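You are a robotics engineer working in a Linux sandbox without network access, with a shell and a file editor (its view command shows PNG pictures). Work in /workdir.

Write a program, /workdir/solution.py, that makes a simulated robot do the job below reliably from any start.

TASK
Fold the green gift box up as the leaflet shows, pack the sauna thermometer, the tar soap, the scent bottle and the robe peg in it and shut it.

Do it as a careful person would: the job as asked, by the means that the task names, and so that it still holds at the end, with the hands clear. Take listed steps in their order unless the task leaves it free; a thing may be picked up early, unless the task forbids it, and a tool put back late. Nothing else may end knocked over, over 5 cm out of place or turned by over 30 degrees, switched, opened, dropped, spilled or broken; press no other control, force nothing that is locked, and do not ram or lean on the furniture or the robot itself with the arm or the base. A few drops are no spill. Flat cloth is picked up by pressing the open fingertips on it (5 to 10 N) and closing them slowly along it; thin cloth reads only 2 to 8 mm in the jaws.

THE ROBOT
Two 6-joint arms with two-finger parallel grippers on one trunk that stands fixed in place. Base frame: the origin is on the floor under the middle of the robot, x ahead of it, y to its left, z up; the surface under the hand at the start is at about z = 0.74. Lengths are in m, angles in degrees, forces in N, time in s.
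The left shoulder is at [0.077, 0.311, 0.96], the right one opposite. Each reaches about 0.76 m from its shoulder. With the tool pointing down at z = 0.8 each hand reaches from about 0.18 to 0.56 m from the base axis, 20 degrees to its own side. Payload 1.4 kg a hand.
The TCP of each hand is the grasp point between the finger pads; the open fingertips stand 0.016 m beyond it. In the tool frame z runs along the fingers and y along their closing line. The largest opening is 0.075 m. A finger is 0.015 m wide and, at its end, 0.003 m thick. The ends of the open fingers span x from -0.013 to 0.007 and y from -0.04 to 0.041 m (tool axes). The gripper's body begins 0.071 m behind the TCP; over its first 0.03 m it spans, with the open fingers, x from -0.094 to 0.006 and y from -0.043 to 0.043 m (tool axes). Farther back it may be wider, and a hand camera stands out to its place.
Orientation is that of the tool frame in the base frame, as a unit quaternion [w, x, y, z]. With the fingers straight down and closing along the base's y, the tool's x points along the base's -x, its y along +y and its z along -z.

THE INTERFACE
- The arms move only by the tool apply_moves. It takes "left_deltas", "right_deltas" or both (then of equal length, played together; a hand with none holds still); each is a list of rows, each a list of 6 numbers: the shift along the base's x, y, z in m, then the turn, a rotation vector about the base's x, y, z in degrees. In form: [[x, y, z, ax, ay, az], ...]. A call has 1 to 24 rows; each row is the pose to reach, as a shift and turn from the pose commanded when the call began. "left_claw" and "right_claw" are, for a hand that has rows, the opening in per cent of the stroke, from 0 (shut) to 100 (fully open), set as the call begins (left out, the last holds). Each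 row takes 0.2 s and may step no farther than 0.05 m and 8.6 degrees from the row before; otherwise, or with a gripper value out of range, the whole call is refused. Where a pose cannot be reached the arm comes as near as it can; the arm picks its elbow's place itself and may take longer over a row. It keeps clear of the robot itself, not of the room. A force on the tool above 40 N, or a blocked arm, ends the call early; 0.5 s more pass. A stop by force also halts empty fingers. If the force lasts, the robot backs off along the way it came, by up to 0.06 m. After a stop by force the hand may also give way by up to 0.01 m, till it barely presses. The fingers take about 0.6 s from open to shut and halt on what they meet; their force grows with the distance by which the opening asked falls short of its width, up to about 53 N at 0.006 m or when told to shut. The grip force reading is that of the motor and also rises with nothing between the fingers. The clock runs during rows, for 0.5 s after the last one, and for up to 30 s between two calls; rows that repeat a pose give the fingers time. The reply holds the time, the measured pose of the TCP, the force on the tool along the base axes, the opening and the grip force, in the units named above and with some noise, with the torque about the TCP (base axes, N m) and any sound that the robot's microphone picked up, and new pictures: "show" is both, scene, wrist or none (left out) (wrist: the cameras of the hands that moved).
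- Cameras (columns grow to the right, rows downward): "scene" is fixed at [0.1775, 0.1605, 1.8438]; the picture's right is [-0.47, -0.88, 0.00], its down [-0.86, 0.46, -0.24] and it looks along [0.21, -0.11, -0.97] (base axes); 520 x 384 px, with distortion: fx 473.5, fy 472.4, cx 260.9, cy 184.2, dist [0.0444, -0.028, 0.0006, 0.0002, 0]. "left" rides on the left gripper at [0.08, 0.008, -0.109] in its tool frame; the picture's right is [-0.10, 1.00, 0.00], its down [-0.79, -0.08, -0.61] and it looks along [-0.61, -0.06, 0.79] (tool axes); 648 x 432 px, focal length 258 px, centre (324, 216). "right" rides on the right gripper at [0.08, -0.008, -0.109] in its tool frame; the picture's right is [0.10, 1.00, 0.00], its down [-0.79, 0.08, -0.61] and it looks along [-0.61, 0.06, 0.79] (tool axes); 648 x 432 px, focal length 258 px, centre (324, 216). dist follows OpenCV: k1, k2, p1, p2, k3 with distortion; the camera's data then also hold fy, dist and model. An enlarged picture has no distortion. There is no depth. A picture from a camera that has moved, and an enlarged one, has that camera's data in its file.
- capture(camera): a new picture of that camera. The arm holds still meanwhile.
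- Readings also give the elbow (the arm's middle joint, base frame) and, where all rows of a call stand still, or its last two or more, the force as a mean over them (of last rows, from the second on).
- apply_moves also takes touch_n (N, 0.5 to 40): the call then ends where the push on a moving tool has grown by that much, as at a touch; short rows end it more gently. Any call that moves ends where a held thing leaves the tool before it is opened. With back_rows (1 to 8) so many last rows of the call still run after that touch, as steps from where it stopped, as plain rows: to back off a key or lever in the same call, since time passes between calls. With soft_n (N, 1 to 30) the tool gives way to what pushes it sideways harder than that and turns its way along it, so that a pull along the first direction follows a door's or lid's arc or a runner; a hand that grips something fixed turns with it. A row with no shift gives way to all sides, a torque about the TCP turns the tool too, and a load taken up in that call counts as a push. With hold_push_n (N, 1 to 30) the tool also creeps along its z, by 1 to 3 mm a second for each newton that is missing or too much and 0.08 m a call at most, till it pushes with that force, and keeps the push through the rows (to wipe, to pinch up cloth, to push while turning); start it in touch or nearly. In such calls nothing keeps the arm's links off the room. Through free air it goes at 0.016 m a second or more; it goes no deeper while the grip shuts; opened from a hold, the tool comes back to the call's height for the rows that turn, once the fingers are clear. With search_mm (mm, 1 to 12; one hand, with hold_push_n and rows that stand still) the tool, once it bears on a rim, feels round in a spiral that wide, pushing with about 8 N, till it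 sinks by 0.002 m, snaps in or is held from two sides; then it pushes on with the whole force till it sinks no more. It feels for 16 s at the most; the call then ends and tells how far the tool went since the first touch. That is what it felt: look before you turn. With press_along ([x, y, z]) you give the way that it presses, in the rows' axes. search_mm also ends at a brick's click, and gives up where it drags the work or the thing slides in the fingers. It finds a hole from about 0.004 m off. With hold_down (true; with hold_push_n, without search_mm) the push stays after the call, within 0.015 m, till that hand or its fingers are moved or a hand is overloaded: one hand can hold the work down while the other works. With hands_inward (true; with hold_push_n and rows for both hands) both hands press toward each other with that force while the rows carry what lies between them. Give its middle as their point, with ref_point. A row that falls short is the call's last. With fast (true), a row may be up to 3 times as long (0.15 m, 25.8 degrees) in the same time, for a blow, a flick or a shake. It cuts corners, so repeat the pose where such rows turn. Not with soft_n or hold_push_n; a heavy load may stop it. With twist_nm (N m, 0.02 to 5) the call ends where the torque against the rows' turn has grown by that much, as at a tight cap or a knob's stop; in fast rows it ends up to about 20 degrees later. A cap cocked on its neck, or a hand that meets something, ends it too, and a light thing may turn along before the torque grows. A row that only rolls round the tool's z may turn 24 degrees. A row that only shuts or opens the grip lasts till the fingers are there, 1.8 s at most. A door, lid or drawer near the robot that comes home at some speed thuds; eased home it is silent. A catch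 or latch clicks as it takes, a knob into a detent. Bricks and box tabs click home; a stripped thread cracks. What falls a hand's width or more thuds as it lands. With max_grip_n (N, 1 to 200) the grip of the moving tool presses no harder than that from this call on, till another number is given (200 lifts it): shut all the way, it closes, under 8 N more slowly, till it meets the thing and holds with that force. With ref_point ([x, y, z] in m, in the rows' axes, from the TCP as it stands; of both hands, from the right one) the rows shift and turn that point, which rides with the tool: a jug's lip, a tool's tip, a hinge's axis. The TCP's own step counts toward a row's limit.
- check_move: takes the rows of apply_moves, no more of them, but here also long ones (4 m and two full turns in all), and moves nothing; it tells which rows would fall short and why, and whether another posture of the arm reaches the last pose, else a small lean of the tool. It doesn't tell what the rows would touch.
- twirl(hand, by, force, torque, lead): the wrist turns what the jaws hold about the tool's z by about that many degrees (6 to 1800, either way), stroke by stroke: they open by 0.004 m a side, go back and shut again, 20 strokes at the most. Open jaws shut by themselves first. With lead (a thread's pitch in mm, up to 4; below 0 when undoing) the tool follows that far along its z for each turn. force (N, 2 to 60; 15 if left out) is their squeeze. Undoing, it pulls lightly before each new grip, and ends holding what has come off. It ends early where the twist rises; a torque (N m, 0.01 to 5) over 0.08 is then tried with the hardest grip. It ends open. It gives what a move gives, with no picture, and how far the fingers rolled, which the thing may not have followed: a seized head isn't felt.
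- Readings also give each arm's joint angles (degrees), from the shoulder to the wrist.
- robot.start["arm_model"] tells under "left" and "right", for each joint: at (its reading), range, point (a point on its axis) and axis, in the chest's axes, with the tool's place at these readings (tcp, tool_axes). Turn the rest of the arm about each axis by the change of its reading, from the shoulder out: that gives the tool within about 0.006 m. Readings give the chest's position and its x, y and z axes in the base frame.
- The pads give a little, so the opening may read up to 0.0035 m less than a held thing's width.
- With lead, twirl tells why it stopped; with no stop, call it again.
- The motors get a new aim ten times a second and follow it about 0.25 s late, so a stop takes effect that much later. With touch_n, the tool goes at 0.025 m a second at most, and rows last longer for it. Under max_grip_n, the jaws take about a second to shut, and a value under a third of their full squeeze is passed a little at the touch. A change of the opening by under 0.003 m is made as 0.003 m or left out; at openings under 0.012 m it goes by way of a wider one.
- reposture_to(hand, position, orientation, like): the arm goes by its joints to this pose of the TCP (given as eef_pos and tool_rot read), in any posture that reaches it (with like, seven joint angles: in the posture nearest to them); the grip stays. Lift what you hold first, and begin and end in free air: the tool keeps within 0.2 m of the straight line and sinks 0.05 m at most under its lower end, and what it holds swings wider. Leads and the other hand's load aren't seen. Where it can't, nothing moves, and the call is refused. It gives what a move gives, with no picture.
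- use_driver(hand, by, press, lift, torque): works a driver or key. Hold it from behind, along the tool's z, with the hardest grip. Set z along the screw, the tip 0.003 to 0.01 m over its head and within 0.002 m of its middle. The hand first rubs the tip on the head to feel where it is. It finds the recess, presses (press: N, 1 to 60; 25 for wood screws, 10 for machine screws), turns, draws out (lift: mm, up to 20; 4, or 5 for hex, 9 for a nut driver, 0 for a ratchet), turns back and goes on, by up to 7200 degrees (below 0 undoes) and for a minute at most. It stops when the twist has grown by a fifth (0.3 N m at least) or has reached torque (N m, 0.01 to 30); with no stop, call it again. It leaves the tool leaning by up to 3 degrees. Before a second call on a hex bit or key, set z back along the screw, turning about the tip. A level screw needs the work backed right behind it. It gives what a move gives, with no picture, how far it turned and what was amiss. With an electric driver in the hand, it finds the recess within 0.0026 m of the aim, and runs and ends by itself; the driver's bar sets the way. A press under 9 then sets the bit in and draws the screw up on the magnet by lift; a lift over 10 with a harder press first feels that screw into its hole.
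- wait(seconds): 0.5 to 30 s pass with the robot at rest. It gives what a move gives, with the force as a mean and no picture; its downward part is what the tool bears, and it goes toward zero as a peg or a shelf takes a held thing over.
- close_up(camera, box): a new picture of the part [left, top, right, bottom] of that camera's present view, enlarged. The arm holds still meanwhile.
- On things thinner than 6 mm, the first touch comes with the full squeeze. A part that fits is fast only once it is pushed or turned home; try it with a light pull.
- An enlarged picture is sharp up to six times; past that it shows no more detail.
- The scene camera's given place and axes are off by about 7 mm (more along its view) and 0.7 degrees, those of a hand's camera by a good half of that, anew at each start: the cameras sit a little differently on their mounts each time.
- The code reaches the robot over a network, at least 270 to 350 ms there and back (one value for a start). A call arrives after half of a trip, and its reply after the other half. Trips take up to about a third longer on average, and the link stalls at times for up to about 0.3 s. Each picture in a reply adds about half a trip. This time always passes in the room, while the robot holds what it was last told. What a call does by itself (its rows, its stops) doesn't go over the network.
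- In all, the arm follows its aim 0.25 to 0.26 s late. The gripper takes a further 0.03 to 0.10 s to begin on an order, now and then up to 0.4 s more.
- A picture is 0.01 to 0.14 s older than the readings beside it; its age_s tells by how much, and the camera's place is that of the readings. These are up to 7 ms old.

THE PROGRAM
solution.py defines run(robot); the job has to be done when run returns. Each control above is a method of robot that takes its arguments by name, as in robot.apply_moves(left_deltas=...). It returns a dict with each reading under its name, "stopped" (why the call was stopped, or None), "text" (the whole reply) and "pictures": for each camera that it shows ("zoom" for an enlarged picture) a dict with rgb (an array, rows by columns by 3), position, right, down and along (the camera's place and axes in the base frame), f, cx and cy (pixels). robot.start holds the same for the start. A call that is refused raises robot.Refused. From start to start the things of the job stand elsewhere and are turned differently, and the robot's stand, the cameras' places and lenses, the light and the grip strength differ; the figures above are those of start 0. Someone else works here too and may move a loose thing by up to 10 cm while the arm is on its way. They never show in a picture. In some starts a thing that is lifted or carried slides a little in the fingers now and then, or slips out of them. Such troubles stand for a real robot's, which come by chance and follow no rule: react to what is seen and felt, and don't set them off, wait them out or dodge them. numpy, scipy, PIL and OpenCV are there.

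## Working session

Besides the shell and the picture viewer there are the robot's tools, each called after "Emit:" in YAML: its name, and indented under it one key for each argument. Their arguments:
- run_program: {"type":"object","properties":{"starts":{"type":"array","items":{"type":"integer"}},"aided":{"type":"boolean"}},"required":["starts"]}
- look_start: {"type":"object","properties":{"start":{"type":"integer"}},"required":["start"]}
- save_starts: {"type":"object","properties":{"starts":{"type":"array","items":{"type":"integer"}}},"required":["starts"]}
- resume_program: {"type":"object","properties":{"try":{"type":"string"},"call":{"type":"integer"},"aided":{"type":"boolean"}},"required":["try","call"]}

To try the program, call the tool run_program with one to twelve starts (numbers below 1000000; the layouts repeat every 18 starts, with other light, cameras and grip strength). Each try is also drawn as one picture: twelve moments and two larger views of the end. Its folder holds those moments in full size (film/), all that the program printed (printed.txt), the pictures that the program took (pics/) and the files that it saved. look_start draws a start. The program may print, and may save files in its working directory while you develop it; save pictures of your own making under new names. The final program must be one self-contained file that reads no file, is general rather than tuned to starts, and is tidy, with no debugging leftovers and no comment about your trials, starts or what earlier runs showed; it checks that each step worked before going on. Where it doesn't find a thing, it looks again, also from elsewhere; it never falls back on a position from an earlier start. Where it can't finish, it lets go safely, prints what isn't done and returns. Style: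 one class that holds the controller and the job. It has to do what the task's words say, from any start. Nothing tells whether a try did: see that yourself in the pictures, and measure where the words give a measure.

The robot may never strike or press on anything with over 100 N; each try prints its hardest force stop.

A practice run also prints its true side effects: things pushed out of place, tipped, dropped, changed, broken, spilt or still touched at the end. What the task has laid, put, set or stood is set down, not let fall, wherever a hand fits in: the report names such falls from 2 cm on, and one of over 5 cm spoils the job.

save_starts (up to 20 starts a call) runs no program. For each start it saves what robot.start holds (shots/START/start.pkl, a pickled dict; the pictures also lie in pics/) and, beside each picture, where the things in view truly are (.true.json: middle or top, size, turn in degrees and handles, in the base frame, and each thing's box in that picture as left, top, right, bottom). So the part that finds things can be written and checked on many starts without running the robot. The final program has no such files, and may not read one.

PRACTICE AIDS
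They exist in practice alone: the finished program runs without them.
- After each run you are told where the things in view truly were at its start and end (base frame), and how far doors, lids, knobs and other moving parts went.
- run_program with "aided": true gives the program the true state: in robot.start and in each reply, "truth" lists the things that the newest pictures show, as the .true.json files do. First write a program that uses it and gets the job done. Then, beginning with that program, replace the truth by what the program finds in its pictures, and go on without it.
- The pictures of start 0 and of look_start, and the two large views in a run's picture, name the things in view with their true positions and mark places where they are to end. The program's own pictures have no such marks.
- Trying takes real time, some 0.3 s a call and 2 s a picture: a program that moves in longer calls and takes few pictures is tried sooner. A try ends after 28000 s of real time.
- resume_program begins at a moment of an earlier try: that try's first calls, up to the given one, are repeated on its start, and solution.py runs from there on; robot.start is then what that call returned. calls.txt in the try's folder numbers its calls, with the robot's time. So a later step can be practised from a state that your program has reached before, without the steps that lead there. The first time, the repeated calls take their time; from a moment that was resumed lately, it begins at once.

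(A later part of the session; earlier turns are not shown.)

```bash
cd /workdir && cat src/10_head.py src/20_arms.py
```

```text
"""Folds the green gift box as its leaflet shows, packs four things in it and shuts it.

Lengths are in m, angles in degrees, forces in N. The job is planned for a blank whose lid lies to the
robot's right; for one that lies the other way round, the robot's readings and moves are mirrored.
The box frame has its origin on the table under the middle of the floor, y toward the lid and x toward
the robot. A hand's pose is that of the point between its fingertips.
"""
from collections import namedtuple
from contextlib import suppress
from functools import cache, partial
from itertools import chain, product, starmap
from types import SimpleNamespace

import cv2
import numpy as np
from scipy import ndimage
from scipy.optimize import least_squares

X, Y, Z = np.eye(3)
L, R = 'left', 'right'


def unit(v):
    return np.asarray(v, float) / np.linalg.norm(v)


def sincos(angle):
    return np.sin(np.radians(angle)), np.cos(np.radians(angle))


def rotation(rotvec):
    return cv2.Rodrigues(np.radians(np.asarray(rotvec, float)))[0]


def rotvec(matrix):
    return np.degrees(cv2.Rodrigues(np.ascontiguousarray(matrix[:3, :3]))[0].ravel())


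def pose(turn=np.eye(3), place=(0, 0, 0)):
    frame = np.eye(4)
    frame[:3, :3], frame[:3, 3] = turn, place
    return frame


def shift(x, y, z):
    return pose(place=(x, y, z))


def about(point, axis, angle):
    turn = rotation(axis * angle)
    return pose(turn, point - turn @ point)


def inverse(frame):
    return pose(frame[:3, :3].T, -frame[:3, :3].T @ frame[:3, 3])


def apply(frame, points):
    return np.asarray(points, float) @ frame[:3, :3].T + frame[:3, 3]


def blend(start, end, part):
    turn = rotation(rotvec(end @ inverse(start)) * part) @ start[:3, :3]
    return pose(turn, start[:3, 3] * (1 - part) + end[:3, 3] * part)


def apart(a, b):
    """The distance and the angle between two poses."""
    return np.linalg.norm(a[:3, 3] - b[:3, 3]), np.linalg.norm(rotvec(a @ inverse(b)))


def heading(vector):
    return np.degrees(np.arctan2(vector[1], vector[0]))


def on_table(x, y, yaw):
    return pose(rotation(Z * yaw), (x, y, TABLE))


def tool(place, yaw=0, tilt=0, toward=0):
    """Fingers down, turned by yaw, then tilted so that they point toward the given heading."""
    sin, cos = sincos(toward)
    return pose(rotation([sin * tilt, -cos * tilt, 0]) @ rotation(Z * yaw) @ np.diag([-1., 1, -1]), place)


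def pushing(frame, force, point=None, torque=0):
    """An aim for a hand: a pose with the wrench that the hand is to exert there."""
    lever = np.zeros(3) if point is None else point - frame[:3, 3]
    return frame, np.r_[force, np.cross(lever, force) + torque]


def lifted(frame, height):
    return shift(0, 0, height) @ frame


def to_block(points, low, high):
    """How far points lie outside a block."""
    outside = np.maximum(low - points, points - high)
    return np.linalg.norm(np.maximum(outside, 0), axis=-1) + np.minimum(outside.max(-1), 0)


def project(points):
    """Pixels of points that are given in a hand camera's frame."""
    return CENTRE + FOCAL * points[..., :2] / np.maximum(points[..., 2:], 1e-3)


def in_picture(pixels, border=2):
    return ((pixels > border) & (pixels < 2 * CENTRE - border)).all(-1)


def sample(image, pixels):
    spots = (pixels - .5).astype(np.float32).reshape(len(pixels), -1, 2)
    values = cv2.remap(image, spots, None, cv2.INTER_LINEAR, borderMode=cv2.BORDER_REPLICATE)
    return values.reshape(pixels.shape[:-1] + image.shape[2:])


def greenness(rgb):
    return (rgb[..., 1] - rgb[..., 0]) / (rgb[..., 1] + rgb[..., 0] + 12)


def warmth(rgb):
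    return (rgb[..., 0] - rgb[..., 2]) / (rgb[..., 0] + rgb[..., 2] + 12)


def cells(points):
    """Row and column of the table's cells at these places."""
    return tuple(np.round((np.asarray(points)[..., :2] - GRID[0, 0, :2]) / CELL).astype(int).clip(0, [249, 399]).T)


def blank_panels():
    """The blank's panels: parent, a point on the crease, the crease's axis and the outline."""
    def mirrored(outline):
        return [(-x, y) for x, y in outline][::-1]

    def whole(half):
        return half + mirrored(half)

    panels = {
        'floor': (None, (0, 0), X, whole([(101.5, -81.5), (101.5, 81.5)])),
        'front wall': ('floor', (0, -81.5), -X, whole([(103.6, -129.6), (103.6, -86), (101.5, -81.5)])),
        'wall top': ('front wall', (0, -129.6), -X, whole([(99.3, -136.3), (99.7, -129.6)])),
        'inner wall': ('wall top', (0, -136.3), -X,
                       whole([(39, -183), (41, -186), (72, -186), (74, -183), (96.5, -183), (99.3, -136.3)])),
        'back wall': ('floor', (0, 81.5), X, whole([(101.5, 81.5), (101.5, 129.7)])),
        'lid': ('back wall', (0, 129.7), X, whole([(97.7, 129.7), (97.7, 282.7)])),
        'flap': ('lid', (0, 282.7), X, whole([(92, 282.7), (80.5, 322.4)]))}
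    for sign, end, order in ((1, 'near ', list), (-1, 'far ', mirrored)):
        panels[end + 'side'] = ('floor', (101.5 * sign, 0), -Y * sign,
                                order([(101.5, -79), (150, -79), (150, 79), (101.5, 79)]))
        panels[end + 'front ear'] = (end + 'side', (0, -78.2), -X, order(
            [(105.2, -138.6), (138.4, -138.6), (148.2, -119.5), (148.2, -79), (105.2, -79)]))
        panels[end + 'back ear'] = (end + 'side', (0, 78.2), X, order(
            [(105, 79), (148.2, 79), (148.2, 114.5), (138, 133.7), (105, 133.7)]))
        panels[end + 'wing'] = ('lid', (97.2 * sign, 0), -Y * sign, order(
            [(97.7, 136.3), (105, 137.5), (113, 142.5), (121, 151), (129, 163.5), (137.2, 179.5),
             (137.2, 261), (97.7, 276)]))
    return {name: SimpleNamespace(parent=parent, pivot=np.r_[np.divide(pivot, 1000), CARD / 2], axis=axis,
                                  outline=np.divide(outline, 1000))
            for name, (parent, pivot, axis, outline) in panels.items()}


def panel_frames(angles):
    """Where each panel lies in the box frame with its creases folded by the given angles."""
    frames = {None: np.eye(4)}
    for name, panel in PANELS.items():
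        frames[name] = frames[panel.parent] @ about(panel.pivot, panel.axis, angles.get(name, 0))
    return frames


def panel_rims():
    """Points along every panel's outline: the panel's number, the place and the direction."""
    rims = []
    for number, panel in enumerate(PANELS.values()):
        for start, end in zip(panel.outline, np.roll(panel.outline, -1, 0)):
            count = max(1, int(np.linalg.norm(end - start) / .003))
            rims += [(number, np.r_[start + (end - start) * (index + .5) / count, 0], np.r_[unit(end - start), 0])
                     for index in range(count)]
    return map(np.array, zip(*rims))


def panel_polygons():
    """Each panel's face, and the quadrangles of its cut edges."""
    polygons = []
    for name, panel in PANELS.items():
        face = np.pad(panel.outline, ((0, 0), (0, 1)))
        edges = np.stack([face, np.roll(face, -1, 0)], 1)
        for other in PANELS.values():
            if other is panel or other.parent == name:
                edges = edges[np.abs(np.cross(edges - other.pivot, other.axis)[..., 2]).max(1) > .001]
        polygons.append((face, np.concatenate([edges, edges[:, ::-1] + Z * CARD], 1)))
    return polygons


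def tones(rgb):
    """Lightness and two hues, weighted for matching."""
    return np.stack([np.log(rgb.mean(-1) + 20), 4 * greenness(rgb), 2 * warmth(rgb)], -1).astype(np.float32)


def stencil(shape, middle, size):
    """A mask over SPOTS of a round (2) or square (12) shape, or of lettering; lengths are in mm."""
    if not isinstance(shape, str):
        return np.float32((((SPOTS - middle) * 2 / size) ** shape).sum(-1) < 1)
    text = cv2.putText(np.zeros((60, 400), np.uint8), shape, (10, 45), cv2.FONT_HERSHEY_SIMPLEX, 1, 1, 4)
    left, top, *extent = cv2.boundingRect(text)
    return sample(cv2.blur(np.float32(text), (3, 3)), ((SPOTS - middle) / size * [1, -1] + .5) * extent + [left, top])


def thing(width, grip, parts, dial=None):
    """A thing: the width and the spot (x, z) where it is gripped, its parts, and the middle of its dial.

    Each part has a shape, a middle and a size, its lowest and its highest level in mm, and a colour.
    """
    half = np.max([np.abs(middle) + np.divide(size, 2) for _, middle, size, *_ in parts], 0)
    return SimpleNamespace(width=width, grip=np.array([grip[0], 0, grip[1]]), radius=np.linalg.norm(half) / 1000,
                           top=max(part[4] for part in parts) / 1000, round=half[0] == half[1], dial=dial,
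                           parts=[(stencil(*part[:3]), *part[3:]) for part in parts])


def looks(model, eye, spacing):
    """How a thing on wood looks from an eye in its frame: an image, and points on it and round it.

    The image lies in the plane of the thing's top. Each point has its spot in the image and its place.
    """
    shadow = cv2.GaussianBlur(np.max([part[0] for part in model.parts], 0), (0, 0), 6)
    image, levels = np.zeros((*shadow.shape, 3), np.float32), np.zeros_like(shadow)
    for level in range(round(model.top * 1000) + 1):
        scale = (eye[2] - model.top) / (eye[2] - level / 1000)
        warp = np.c_[np.eye(2) * scale, (1 - scale) * (eye[:2] * 1000 - SPOTS[0, 0])]
        if level == 0:
            image += (1 - .5 * cv2.warpAffine(shadow, warp, shadow.shape))[..., None] * WOOD
        for mask, low, high, colour in model.parts:
            if low <= level <= high:
                mask = cv2.warpAffine(mask, warp, mask.shape)
                image += mask[..., None] * (np.float32(colour) * (1 if level == high else .72) - image)
                levels[mask > .5] = level + .1
    gaps, nearest = ndimage.distance_transform_edt(levels == 0, return_indices=True)
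    spots = np.arange(40000 // spacing ** 2)[:, None] * [.754878, .56984] % 1 * 199
    cell = tuple(spots[:, ::-1].round().astype(int).T)
    level = levels[tuple(nearest)][cell][:, None] / 1000
    places = eye[:2] + ((spots + SPOTS[0, 0]) / 1000 - eye[:2]) * (eye[2] - level) / (eye[2] - model.top)
    keep = gaps[cell] < 3 + spacing
    own = gaps[cell][keep] == 0
    return SimpleNamespace(image=tones(image), spots=spots[keep] + .5, points=np.c_[places, level][keep],
                           own=own, weights=np.float32(np.where(own | model.round, 1, .2)))


def hand_spheres():
    """Spheres (x, y, z, radius) that cover an open gripper and its camera."""
    fingers = [(x, side * (.0375 + radius), -depth, radius) for side in (1, -1)
               for depth, radius in ((.004, .002), (.02, .004), (.04, .008), (.06, .012))
               for x in np.linspace(.006 - radius, radius - .007 - 1.2 * depth, 2 + int(depth / .02))]
    body = [(x, y, -.095, .018) for x in np.linspace(-.085, -.012, 4) for y in np.linspace(-.042, .042, 4)]
    wrist = [(-.044, 0, z, .034) for z in (-.13, -.155, -.18)]
    camera = [(.085, y, -.13, .022) for y in (-.012, .012)] + [(x, 0, -.15, .012) for x in (0, .025, .05)]
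    return np.array(fingers + body + wrist + camera)


TABLE = 0.74
CARD = 0.003
WOOD = (160, 143, 118)
PANELS = blank_panels()
RIM_PANEL, RIM, RIM_WAY = panel_rims()
POLYGONS = panel_polygons()

SPOTS = np.stack(np.meshgrid(np.arange(200), np.arange(200)), -1) - 99.5
THINGS = {
    'sauna thermometer': thing(.052, (.006, .003), [(12, (0, 0), (98, 52), 0, 14, (165, 137, 115)),
                                                    (2, (-35, 0), (7, 7), 14, 14, (70, 55, 45)),
                                                    (2, (15, 0), (47, 47), 14, 23, (185, 160, 75)),
                                                    (2, (15, 0), (42, 42), 23, 23, (215, 215, 212)),
                                                    (2, (15, 0), (4, 4), 23, 23, (70, 70, 70))], (.015, 0)),
    'tar soap': thing(.045, (0, .007), [(12, (0, 0), (70, 45), 0, 24, (210, 200, 160)),
                                        (12, (0, 0), (66, 46), 0, 7, (75, 60, 52)),
                                        (12, (0, 0), (52, 46), 12, 19, (120, 110, 88)),
                                        (12, (0, -14.5), (70, 14), 24, 24, (60, 47, 42)),
                                        ('TAR', (-18, 7.5), (22, 15), 24, 24, (45, 40, 32)),
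                                        ('SOAP', (13, 7.5), (32, 15), 24, 24, (45, 40, 32)),
                                        ('80g', (0, -15), (21, 10), 24, 24, (200, 200, 195))]),
    'scent bottle': thing(.032, (-.007, .006), [(12, (34, 0), (21, 19), 3, 19, (55, 54, 54)),
                                                (12, (-11, 0), (65, 32), 0, 24, (85, 45, 30)),
                                                (12, (-11.5, 0), (47, 26), 24, 24, (210, 212, 208)),
                                                ('BIRCH', (-12, 3.5), (26, 10), 24, 24, (85, 115, 85))]),
    'robe peg': thing(.028, (0, .016), [(2, (0, 0), (42, 42), 0, 7, (78, 60, 50)),
                                        (2, (0, 0), (16, 16), 7, 19, (78, 60, 50)),
                                        (2, (0, 0), (29, 29), 19, 29, (100, 76, 62))])}

STROKE = 0.075
TIP = shift(0, 0, .016)
APEX = np.array([.0063, .0018, .0152])
SPHERES = hand_spheres()
MIRROR = np.diag([1., -1, 1, 1])
MOUNT = {L: pose(rotation([-28.43, -31.37, 91.74]), (.08, .008, -.1092))}
MOUNT[R] = MIRROR @ MOUNT[L] @ np.diag([-1., 1, 1, 1])
FOCAL, CENTRE = 257.6, np.array([324., 216.])
SIDE, OTHER = {L: 1, R: -1}, {L: R, R: L}
PLATFORM = np.array([[-.2, -.44, .8], [.16, .44, .85]])
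SHOULDER = {hand: np.array([.06, .3 * side, TABLE]) for hand, side in SIDE.items()}

# The joints: which readings they are, their give in degrees per N m (motor, and gears beyond the
# reading), their friction band and play, and their droop, in degrees.
JOINTS = [0, 1, 3, 4, 5, 6]
MOTOR_GIVE = np.degrees(1 / np.array([80, 80, 80, 10, 10, 10]))
GEAR_GIVE = np.array([.02, .02, .02, .7, .7, .7])
BAND = np.array([.25, .85, .45, .42, .45, .42])
PLAY = np.array([.15, .06, .04, .04, .07, .05])
DROOP = np.array([0, .15, 0, 0, 0, 0])

# An arm that is stretched farther than this follows badly and misreads its force.
LEAST_ELBOW = 30

# The leaflet as a block in its own frame (x through its thickness, y along its foot, z up its face), how
# far it leans back, and what it shows in rows across its face: the height, the colour and the places.
LEAFLET = np.array([[0, -.21, 0], [.1, .21, .3]])
LEAFLET_LEAN = pose(rotation(Y * 28))
LEAFLET_ROWS = [((-.006, 0), 'table', np.linspace(-.2, .2, 14)), ((0, .006), 'white', np.linspace(-.2, .2, 14)),
                ((0, .02), 'white', (-.204, -.19, .19, .204)), ((0, .02), 'table', (-.23, -.216, .216, .23)),
                ((0, .045), 'green', (-.11, -.1, .1, .11)), ((0, .13), 'green', (-.157, -.052, .052, .157)),
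                ((0, .21), 'green', (-.157, -.052, .052, .157)), ((0, .1), 'white', (-.204, -.1, 0, .1, .204))]

# The table from above: the cell size and each cell's place.
CELL = 0.004
GRID = np.stack(np.broadcast_arrays(np.arange(-.1, .9, CELL)[:, None], np.arange(-.8, .8, CELL), TABLE), -1)
< truncated lines 323-422 >
...ts @ arm.twists:
            frames.append(frames[-1] @ step)
        frames = np.array(frames)
        points = (frames[1:, :3, :3] @ arm.points[..., None])[..., 0] + frames[1:, :3, 3]
        return frames[6] @ arm.tcp, points, (frames[1:, :3, :3] @ arm.axes[..., None])[..., 0]

    def forward(self, hand, joints):
        return self.arms[hand].base @ self.chain(hand, joints)[0] @ TIP

    def solve(self, hand, goal, joints=None, spare=2, give=(.002, 12)):
        """The joint angles that bring the hand to a pose, or None; at a joint's limit it may be off by give."""
        arm = self.arms[hand]
        goal = inverse(arm.base) @ goal
        low, high = (arm.limits + arm.offset[:, None] + [spare, -spare]).T
        joints, step = arm.home if joints is None else joints, np.zeros(6)
        for _ in range(40):
            joints = np.clip(joints + step, low, high)
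            tcp, points, axes = self.chain(hand, joints)
            tip = tcp @ TIP
            error = np.r_[goal[:3, 3] - tip[:3, 3], .04 * np.radians(rotvec(goal @ inverse(tip)))]
            slopes = np.c_[np.cross(axes, tip[:3, 3] - points), .04 * axes]
            while True:
                step = np.degrees(np.linalg.solve(slopes @ slopes.T + 5e-5 * np.eye(6), slopes @ error))
                blocked = (step > 0) & (joints >= high) | (step < 0) & (joints <= low)
                if not blocked.any():
                    break
                slopes[blocked] = 0
            if np.abs(step).max() < .005:
                break
            step *= min(1, 20 / np.abs(step).max())
        return joints if np.less(apart(tip, goal), give).all() else None

    def loads(self, hand, joints, wrench):
        """The joints' torques under a wrench at the fingertips, and how far the hand's weight bends them."""
        tcp, points, axes = self.chain(hand, joints)
        torques = np.cross(axes, (tcp @ TIP)[:3, 3] - points) @ wrench[:3] + axes @ wrench[3:]
        lever = points[4] + apply(tcp, [-.044, 0, -.1]) - 2 * points[3]
        return torques, np.eye(6)[3] * GEAR_GIVE[3] * (axes[3] @ np.cross(lever, -6.87 * Z))

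    def ahead(self, hand, joints, wrench, lean=0):
        """The joint angles to ask for, so that the soft arm comes to the given ones and exerts the wrench."""
        torques, sag = self.loads(hand, joints, wrench)
        return joints - self.arms[hand].offset + torques * (MOTOR_GIVE + GEAR_GIVE) + (BAND + PLAY) * lean - sag - DROOP

    def command(self, hand, *aim):
        return self.chain(hand, self.ahead(hand, *aim))[0]

    def posture(self, hand):
        """The joint angles as read, less their give, and the pose's small rest beyond the model."""
        arm = self.arms[hand]
        torques, sag = self.loads(hand, arm.read_joints, arm.wrench)
        joints = arm.read_joints + sag - PLAY * arm.lean - GEAR_GIVE * torques
        return joints, inverse(self.chain(hand, arm.read_joints)[0]) @ arm.read

    def placed(self, hand, posture):
        """Where the TCP truly is in a posture."""
        arm = self.arms[hand]
        return arm.base @ self.chain(hand, posture[0] + arm.offset)[0] @ posture[1]

    def tip(self, hand):
        return self.placed(hand, self.posture(hand)) @ TIP

    def goal(self, hand):
        return self.forward(hand, self.arms[hand].joints)

    def body(self, hand, joints):
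        """Spheres that cover the hand and the forearm."""
        tcp, points, _ = self.chain(hand, joints)
        links = np.r_[np.linspace(points[4], points[3], 3), np.linspace(points[3], points[2], 6)[1:]]
        return np.r_[np.c_[apply(tcp @ TIP, SPHERES[:, :3]), SPHERES[:, 3]], np.c_[links, np.full(8, .036)]]

    def off_platform(self, hand, joints):
        """How far a hand is from the robot's platform and from its own shoulder and upper arm."""
        centres, radii = np.split(self.body(hand, joints), [3], 1)
        shoulder = np.linalg.norm(centres - SHOULDER[hand] - Z * .19, axis=1) - .062
        upper_arm = np.linspace(*self.chain(hand, joints)[1][1:3], 10)[:7]
        gaps = np.linalg.norm(centres[:, None] - upper_arm, axis=2).min(1) - .04 + (np.arange(len(radii)) >= len(SPHERES))
        return (np.min([to_block(centres, *PLATFORM), shoulder, gaps], 0) - radii[:, 0]).min()

    def off_leaflet(self, spheres):
        if self.leaflet is None:
            return 1
        return (to_block(apply(inverse(self.leaflet), spheres[:, :3]), *LEAFLET) - spheres[:, 3]).min()

    def clearance(self, hand, joints):
        return min(self.off_platform(hand, joints), self.off_leaflet(self.body(hand, joints)))

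    def leeway(self, hand, goal):
        """How much room a hand has at a pose, or -1 if it can't get there."""
        joints = self.solve(hand, goal, spare=5, give=(.002, .1))
        return -1 if joints is None or joints[2] > 152 else self.clearance(hand, joints)

    def reaches(self, hand, goal, room=.012):
        return self.leeway(hand, goal) > room

    # ------------------------------------------------------------------ moving

    def take_reply(self, reply):
        self.reply = reply
        self.clicks += reply.get('text', '').count('click')
        for arm in self.arms.values():
            real, *vector = unit(reply[arm.name + '_tool_rot'])
            turn = rotation(unit(vector) * 2 * heading([real, np.linalg.norm(vector)]))
            arm.read = self.flip @ pose(turn, reply[arm.name + '_eef_pos']) @ self.flip
            arm.read_joints = np.array(reply[arm.name + '_joint angles'])[JOINTS]
            arm.width = reply[arm.name + '_grip_width']

    def restart(self):
        """Takes the measured poses for the commanded ones, as the robot does after a stop."""
        for hand, arm in self.arms.items():
            arm.asked, arm.wrench, arm.lean = arm.read, np.zeros(6), np.zeros(6)
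            arm.joints = self.posture(hand)[0] + arm.offset

    def anchor(self, hand):
        """Makes the commanded pose known again by asking for it outright."""
        arm = self.arms[hand]
        asked = self.command(hand, arm.joints, np.zeros(6), arm.lean)
        real = self.flip @ asked @ self.flip
        turn = rotvec(real)
        sin, cos = sincos(np.linalg.norm(turn) / 2)
        try:
            self.take_reply(self.robot.reposture_to(
                hand=arm.name, position=real[:3, 3].tolist(), orientation=[cos, *(sin * unit(turn)).tolist()],
                like=self.reply[arm.name + '_joint angles']))
            arm.asked = arm.read if self.reply['stopped'] else asked
        except self.robot.Refused:
            pass

    def deltas(self, hand, frames):
        arm = self.arms[hand]
        first = self.flip @ arm.asked @ self.flip
        rows = [self.flip @ frame @ self.flip for frame in frames]
        return [np.r_[row[:3, 3] - first[:3, 3], rotvec(row @ inverse(first))].tolist() for row in rows]

    def move(self, ways, jaws=None, grip=None, step=.015, turn=6, ramp=6, hold=0, by_joints=False):
        """Moves hands together through their lists of aims, each a pose or a pose with a wrench.

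        jaws gives the openings and grip the squeeze. A row is at most step long, turns by turn and
        changes the force by ramp; hold rows stand still at the end.
        """
        paths = {hand: [(self.arms[hand].joints, self.arms[hand].wrench)] for hand in ways}
        for index in range(max(map(len, ways.values()))):
            legs, count = {}, 1
            for hand, way in ways.items():
                aim = way[min(index, len(way) - 1)]
                end, wrench = aim if isinstance(aim, tuple) else (aim, np.zeros(6))
                joints, before = paths[hand][-1]
                start = self.forward(hand, joints)
                distance, angle = apart(start, end)
                count = max(count, distance / step, angle / turn, np.linalg.norm(wrench - before) / ramp)
                legs[hand] = joints, start, end, before, wrench
            count = int(np.ceil(count - .01))
            for hand, (first, start, end, before, wrench) in legs.items():
                last = self.solve(hand, end) if by_joints else first
                for part in np.arange(1, count + 1) / count:
                    if not by_joints:
                        last = self.solve(hand, blend(start, end, part), last, give=(.004, 15))
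                    if last is None:
                        raise RuntimeError(f'a pose is out of the {self.arms[hand].name} hand\'s reach')
                    joints = first + (last - first) * part if by_joints else last
                    paths[hand].append((joints, before + (wrench - before) * part))
        options = {self.arms[hand].name + '_claw': float(np.clip(100 * width / STROKE, 0, 100))
                   for hand, width in (jaws or {}).items()}
        if grip:
            options['max_grip_n'] = grip
        self.send({hand: path[1:] + path[-1:] * hold for hand, path in paths.items()}, options)

    def send(self, paths, options):
        rows = {hand: [self.arms[hand].asked] for hand in paths}
        for points in zip(*paths.values()):
            ahead = {}
            for hand, (joints, wrench) in zip(paths, points):
                arm = self.arms[hand]
                arm.lean = np.clip(arm.lean + (joints - arm.joints) / .25, -1, 1)
                arm.joints, arm.wrench = joints, wrench
                ahead[hand] = self.command(hand, joints, wrench, arm.lean)
            count = 1 + int(np.max([np.divide(apart(rows[hand][-1], ahead[hand]), (.048, 8.3)) for hand in rows]))
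            for hand, row in rows.items():
                row += [blend(row[-1], ahead[hand], part / count) for part in range(1, count + 1)]
        total = len(rows[hand]) - 1
        for part in np.array_split(np.arange(total) + 1, -(-total // 24)):
            for hand, row in rows.items():
                arm = self.arms[hand]
                options[arm.name + '_deltas'] = self.deltas(hand, [row[index] for index in part])
                arm.asked = row[part[-1]]
            self.take_reply(self.robot.apply_moves(**options))
            if self.reply['stopped'] or 'out of reach' in self.reply['text']:
                self.restart()
                raise RuntimeError(self.reply['stopped'] or 'a hand fell short of its pose')

    def go(self, hand, *aims, jaw=None, **options):
        self.move({hand: aims}, None if jaw is None else {hand: jaw}, **options)

    def raised(self, hand, frame, height):
        """The pose lifted to this height over the table, or as far toward it as the arm reaches."""
        for part in (1, .7, .4):
            higher = lifted(frame, max(0, TABLE + height - frame[2, 3]) * part)
            if self.solve(hand, higher) is not None:
                return higher
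        return frame

    def route(self, hand, goal, height, aside, count):
        """Poses that lead a hand to its goal at a height, clear of the leaflet and the platform."""
        way = [self.raised(hand, end, height) for end in (self.goal(hand), goal)]
        first, last = (self.solve(hand, end) for end in way)
        if first is None or last is None:
            raise RuntimeError(f'a pose is out of the {self.arms[hand].name} hand\'s reach')
        room = min(.03, self.clearance(hand, first), self.clearance(hand, last)) - .004
        for joints in np.linspace(first, last, count)[1:-1]:
            stop = self.raised(hand, shift(0, aside * SIDE[hand], 0) @ self.forward(hand, joints), height)
            inward = unit((SHOULDER[hand] - stop[:3, 3]) * [1, 1, 0])
            detours = [shift(*inward * far + Z * up) @ stop for up in (0, .04, .08)
                       for far in (0, .02, -.02, .04, -.04, .06, .08, .1, .13, .16)]
            free = next((detour for detour in detours if self.reaches(hand, detour, room)), None)
            way.insert(-1, max(detours, key=partial(self.leeway, hand)) if free is None else free)
        return way + [goal]

    def between(self, *poses):
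        """The gap between the left and the right arm at these poses."""
        joints = list(map(self.solve, SIDE, poses))
        if any(part is None for part in joints):
            return 0
        left, right = map(self.body, SIDE, joints)
        return (np.linalg.norm(left[:, None, :3] - right[:, :3], axis=2) - left[:, 3:] - right[:, 3]).min()

    def headroom(self):
        """How high a hand must be to pass over the front panels."""
        return apply(panel_frames(self.angles)['inner wall'], [0, -.186, 0])[2] + .035 * (self.angles['front wall'] > 35)

    def travel(self, goals, jaws=None, height=.09, **options):
        """Takes hands to their poses over everything that lies on the table, and round each other."""
        height = max(height, self.headroom())
        count = max(6, *(int(apart(self.goal(hand), goal)[0] / .05) for hand, goal in goals.items()))
        for aside in (0, .025, .05):
            routes = {hand: self.route(hand, goal, height, aside, count) for hand, goal in goals.items()}
            if len(routes) < 2 or min(map(self.between, routes[L][1:-2], routes[R][1:-2])) > .025:
                break
        self.move(routes, jaws, **{'grip': 200, 'step': .04, 'turn': 7.5, 'by_joints': True, **options})

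    @staticmethod
    def rest(hand):
        return tool([.3, .42 * SIDE[hand], .93])

    def park(self, *hands):
        self.travel({hand: self.rest(hand) for hand in hands})

    def let_go(self):
        """Opens both hands a little, draws them back and makes their poses known again."""
        for opening in (.02, 0, 0):
            free = []
            for hand, arm in self.arms.items():
                with suppress(RuntimeError):
                    self.go(hand, self.goal(hand), jaw=arm.width + opening, grip=200, hold=1)
                with suppress(RuntimeError):
                    back = self.goal(hand) @ shift(0, 0, -.03)
                    self.go(hand, back, self.raised(hand, back, .11), step=.02)
                    free.append(hand)
            if len(free) == 2:
                with suppress(RuntimeError):
                    for hand in free:
                        self.anchor(hand)
                    return self.park(L, R)

    def wait(self, seconds):
        self.take_reply(self.robot.wait(seconds=seconds))

    def photo(self, hand, level=0):
        """A picture from a hand's camera of what lies at a level over the table, white-balanced on the grey gripper."""
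        arm = self.arms[hand]
        rgb = self.straightened(hand, self.robot.capture(camera=arm.name)['pictures'][arm.name])
        return SimpleNamespace(hand=hand, rgb=rgb, posture=self.posture(hand), width=arm.width, level=level)

    def straightened(self, hand, picture):
        white = self.arms[hand].white
        rgb = picture['rgb'] * (white[1] / white)
        return np.ascontiguousarray(rgb[:, ::-1] if self.mirrored else rgb, np.float32)

    def camera(self, photo):
        return lifted(self.placed(photo.hand, photo.posture), -photo.level) @ self.arms[photo.hand].mount
```

```bash
cd /workdir && sed -n 318,370p src/10_head.py; sed -n 1,60p src/20_arms.py
```

```text
                ((0, .21), 'green', (-.157, -.052, .052, .157)), ((0, .1), 'white', (-.204, -.1, 0, .1, .204))]

# The table from above: the cell size and each cell's place.
CELL = 0.004
GRID = np.stack(np.broadcast_arrays(np.arange(-.1, .9, CELL)[:, None], np.arange(-.8, .8, CELL), TABLE), -1)

# The left hand's stops (x, y, yaw, tilt) on a first and on a further survey of the table.
SURVEYS = (((.3, .35, -20, 10), (.36, .2, 0, 22), (.38, .45, 10, 16), (.2, .45, 0, 10), (.25, .45, 80, 10)),
           ((.25, .5, 100, 10), (.12, .58, 20, 10), (.45, .52, 20, 25), (.42, .3, -10, 30), (.35, .3, -60, 10),
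            (.34, .14, -50, 10)))

# For each ear, the hand that folds it and that hand's pose on the way (ear's angle, yaw, tilt, toward).
EARS = {'near front ear': (L, [(-40, 50, 0, 0), (0, 66, 12, 0), (60, 70, 12, -50), (120, 70, 5, -90)]),
        'far front ear': (L, [(0, 20, 8, -50), (45, 50, 8, -70), (90, 80, 10, -60), (150, 85, 15, 0)]),
        'near back ear': (R, [(-40, -50, 0, 0), (0, -62, 12, 0), (60, -66, 12, 50), (120, -66, 5, 90)]),
        'far back ear': (R, [(0, -20, 8, 50), (45, -50, 8, 70), (90, -72, 10, 60), (150, -72, 15, 0)])}

# Where the box best lies for each part of the job (x, y, yaw), and how it is folded then.
FRONT = ('front wall', 'wall top', 'inner wall')
CHAINS = ((FRONT[:1], FRONT[1:]), (['back wall'], ['lid']))
SIDES_UP = {'near side': 92, 'far side': 92}
TRAY = {**SIDES_UP, **dict.fromkeys([*FRONT, *EARS], 90)}
STATIONS = {'far side': ((.371, .029, 185), {}),
            'near side': ((.379, .046, 173), {'far side': 94, 'far front ear': -40, 'far back ear': -40}),
            'far ears': ((.38, .005, 180), {**SIDES_UP, **dict.fromkeys(EARS, -40)}),
            'near ears': ((.38, .005, 180), {**TRAY, **dict.fromkeys(FRONT, 0)}),
            'far wing': ((.35, .2, 180), TRAY),
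            'near wing': ((.38, .23, 175), {**TRAY, 'far wing': 96}),
            'lid': ((.35, 0, 180), {**TRAY, 'far wing': 96, 'near wing': 96})}

# How each outer panel is folded: the station; the least and the wished angle at rest; the hand that nips it
# and the one that sweeps it over, each with its spot along the crease, its outer finger and its lean; that
# hand's first and last roll and its last push; and the other hand's spot, pose (yaw, tilt, toward) and force.
Edge = namedtuple('Edge', 'station rest nip sweep rolls push spot hold force')
EDGES = {
    'far side': Edge('far side', (84, 95), (L, -.045, 1, 0), (L, -.045, 1, -17), (8, 0), 17,
                     (.02, .018), (-55, 33, 80), 20),
    'near side': Edge('near side', (84, 95), (R, .03, 1, 0), (L, -.01, -1, 10), (8, 22), 17,
                      (-.04, .02), (40, 33, 95), 20),
    'far wing': Edge('far wing', (93, 99), (L, .2, 1, 0), (L, .198, 1, -17), (8, 0), 6,
                     (.019, .258), (-62, 27, 80), 20),
    'near wing': Edge('near wing', (93, 97), (R, .2, 1, 0), (L, .195, -1, 20), (8, 22), 6,
                      (-.015, .26), (-10, 35, 78), 18),
    'flap': Edge('near wing', (42, 50), (R, 0, -1, 0), (R, 0, -1, 0), (12, 0), 4, (0, .185), (0, 35, -90), 18)}

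# How far a panel is swept over, and where it then comes to rest.
SPRING_BACK = ((80, 102, 130, 153, 160, 172), (38, 53, 76, 89, 96, 104))

# Where each thing lies in the box.
SLOTS = {'sauna thermometer': (-.049, .002), 'tar soap': (.012, .026), 'scent bottle': (.062, .002),
         'robe peg': (.012, -.037)}


class Unfinished(Exception):
    """A part of the job that can't be done."""


class BoxPacker:
    """The arms' controller, the seeing and the job."""

    def __init__(self, robot):
        self.robot = robot
        self.reply = robot.start
        self.box = None
        self.angles = dict.fromkeys(PANELS, 0.)
        self.loose = []
        self.clicks = 0
        self.leaflet = None
        self.things = {}
        self.bare = np.zeros(GRID.shape[:2], bool)
        self.set_up_arms(mirrored=False)

    # ------------------------------------------------------------------ the arms' model

    def set_up_arms(self, mirrored):
        start = self.robot.start
        self.mirrored = mirrored
        self.flip = MIRROR if mirrored else np.eye(4)
        chest = self.flip @ pose(np.array(start['chest axes']).T, start['chest position'])
        self.arms = {}
        for hand, name in zip((L, R), (R, L) if mirrored else (L, R)):
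            model = start['arm_model'][name]
            points = apply(chest, np.array(model['point'])[JOINTS])
            axes = np.array([unit(chest[:3, :3] @ model['axis'][j]) for j in JOINTS]) * self.flip[1, 1]
            twists = np.zeros((6, 4, 4))
            twists[:, :3, :3] = np.cross(np.eye(3), axes[:, None])
            twists[:, :3, 3] = np.cross(points, axes)
            left, _, right = np.linalg.svd(np.array(model['tool_axes']).T)
            self.arms[hand] = arm = SimpleNamespace(
                name=name, points=points, axes=axes, twists=twists, zero=np.array(model['at'])[JOINTS],
                limits=np.array(model['range'], float)[JOINTS], offset=np.zeros(6), base=np.eye(4), mount=MOUNT[hand],
                tcp=chest @ pose(left @ right, model['tcp']) @ self.flip,
                white=start['pictures'][name]['rgb'][350:420, 240:400].mean((0, 1)))
            arm.limits[2, 0] = LEAST_ELBOW
            arm.home = arm.zero
            arm.home = self.solve(hand, tool([.33, .25 * SIDE[hand], .88]))
        self.take_reply(self.reply)
        self.restart()

    def chain(self, hand, joints):
        """The TCP's pose, and each joint's place and axis, at these joint angles."""
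        arm = self.arms[hand]
        sin, cos = sincos((joints - arm.zero)[:, None, None])
        frames = [np.eye(4)]
        for step in np.eye(4) + sin * arm.twists + (1 - cos) * arm.twists @ arm.twists:
            frames.append(frames[-1] @ step)
        frames = np.array(frames)
        points = (frames[1:, :3, :3] @ arm.points[..., None])[..., 0] + frames[1:, :3, 3]
        return frames[6] @ arm.tcp, points, (frames[1:, :3, :3] @ arm.axes[..., None])[..., 0]

    def forward(self, hand, joints):
```

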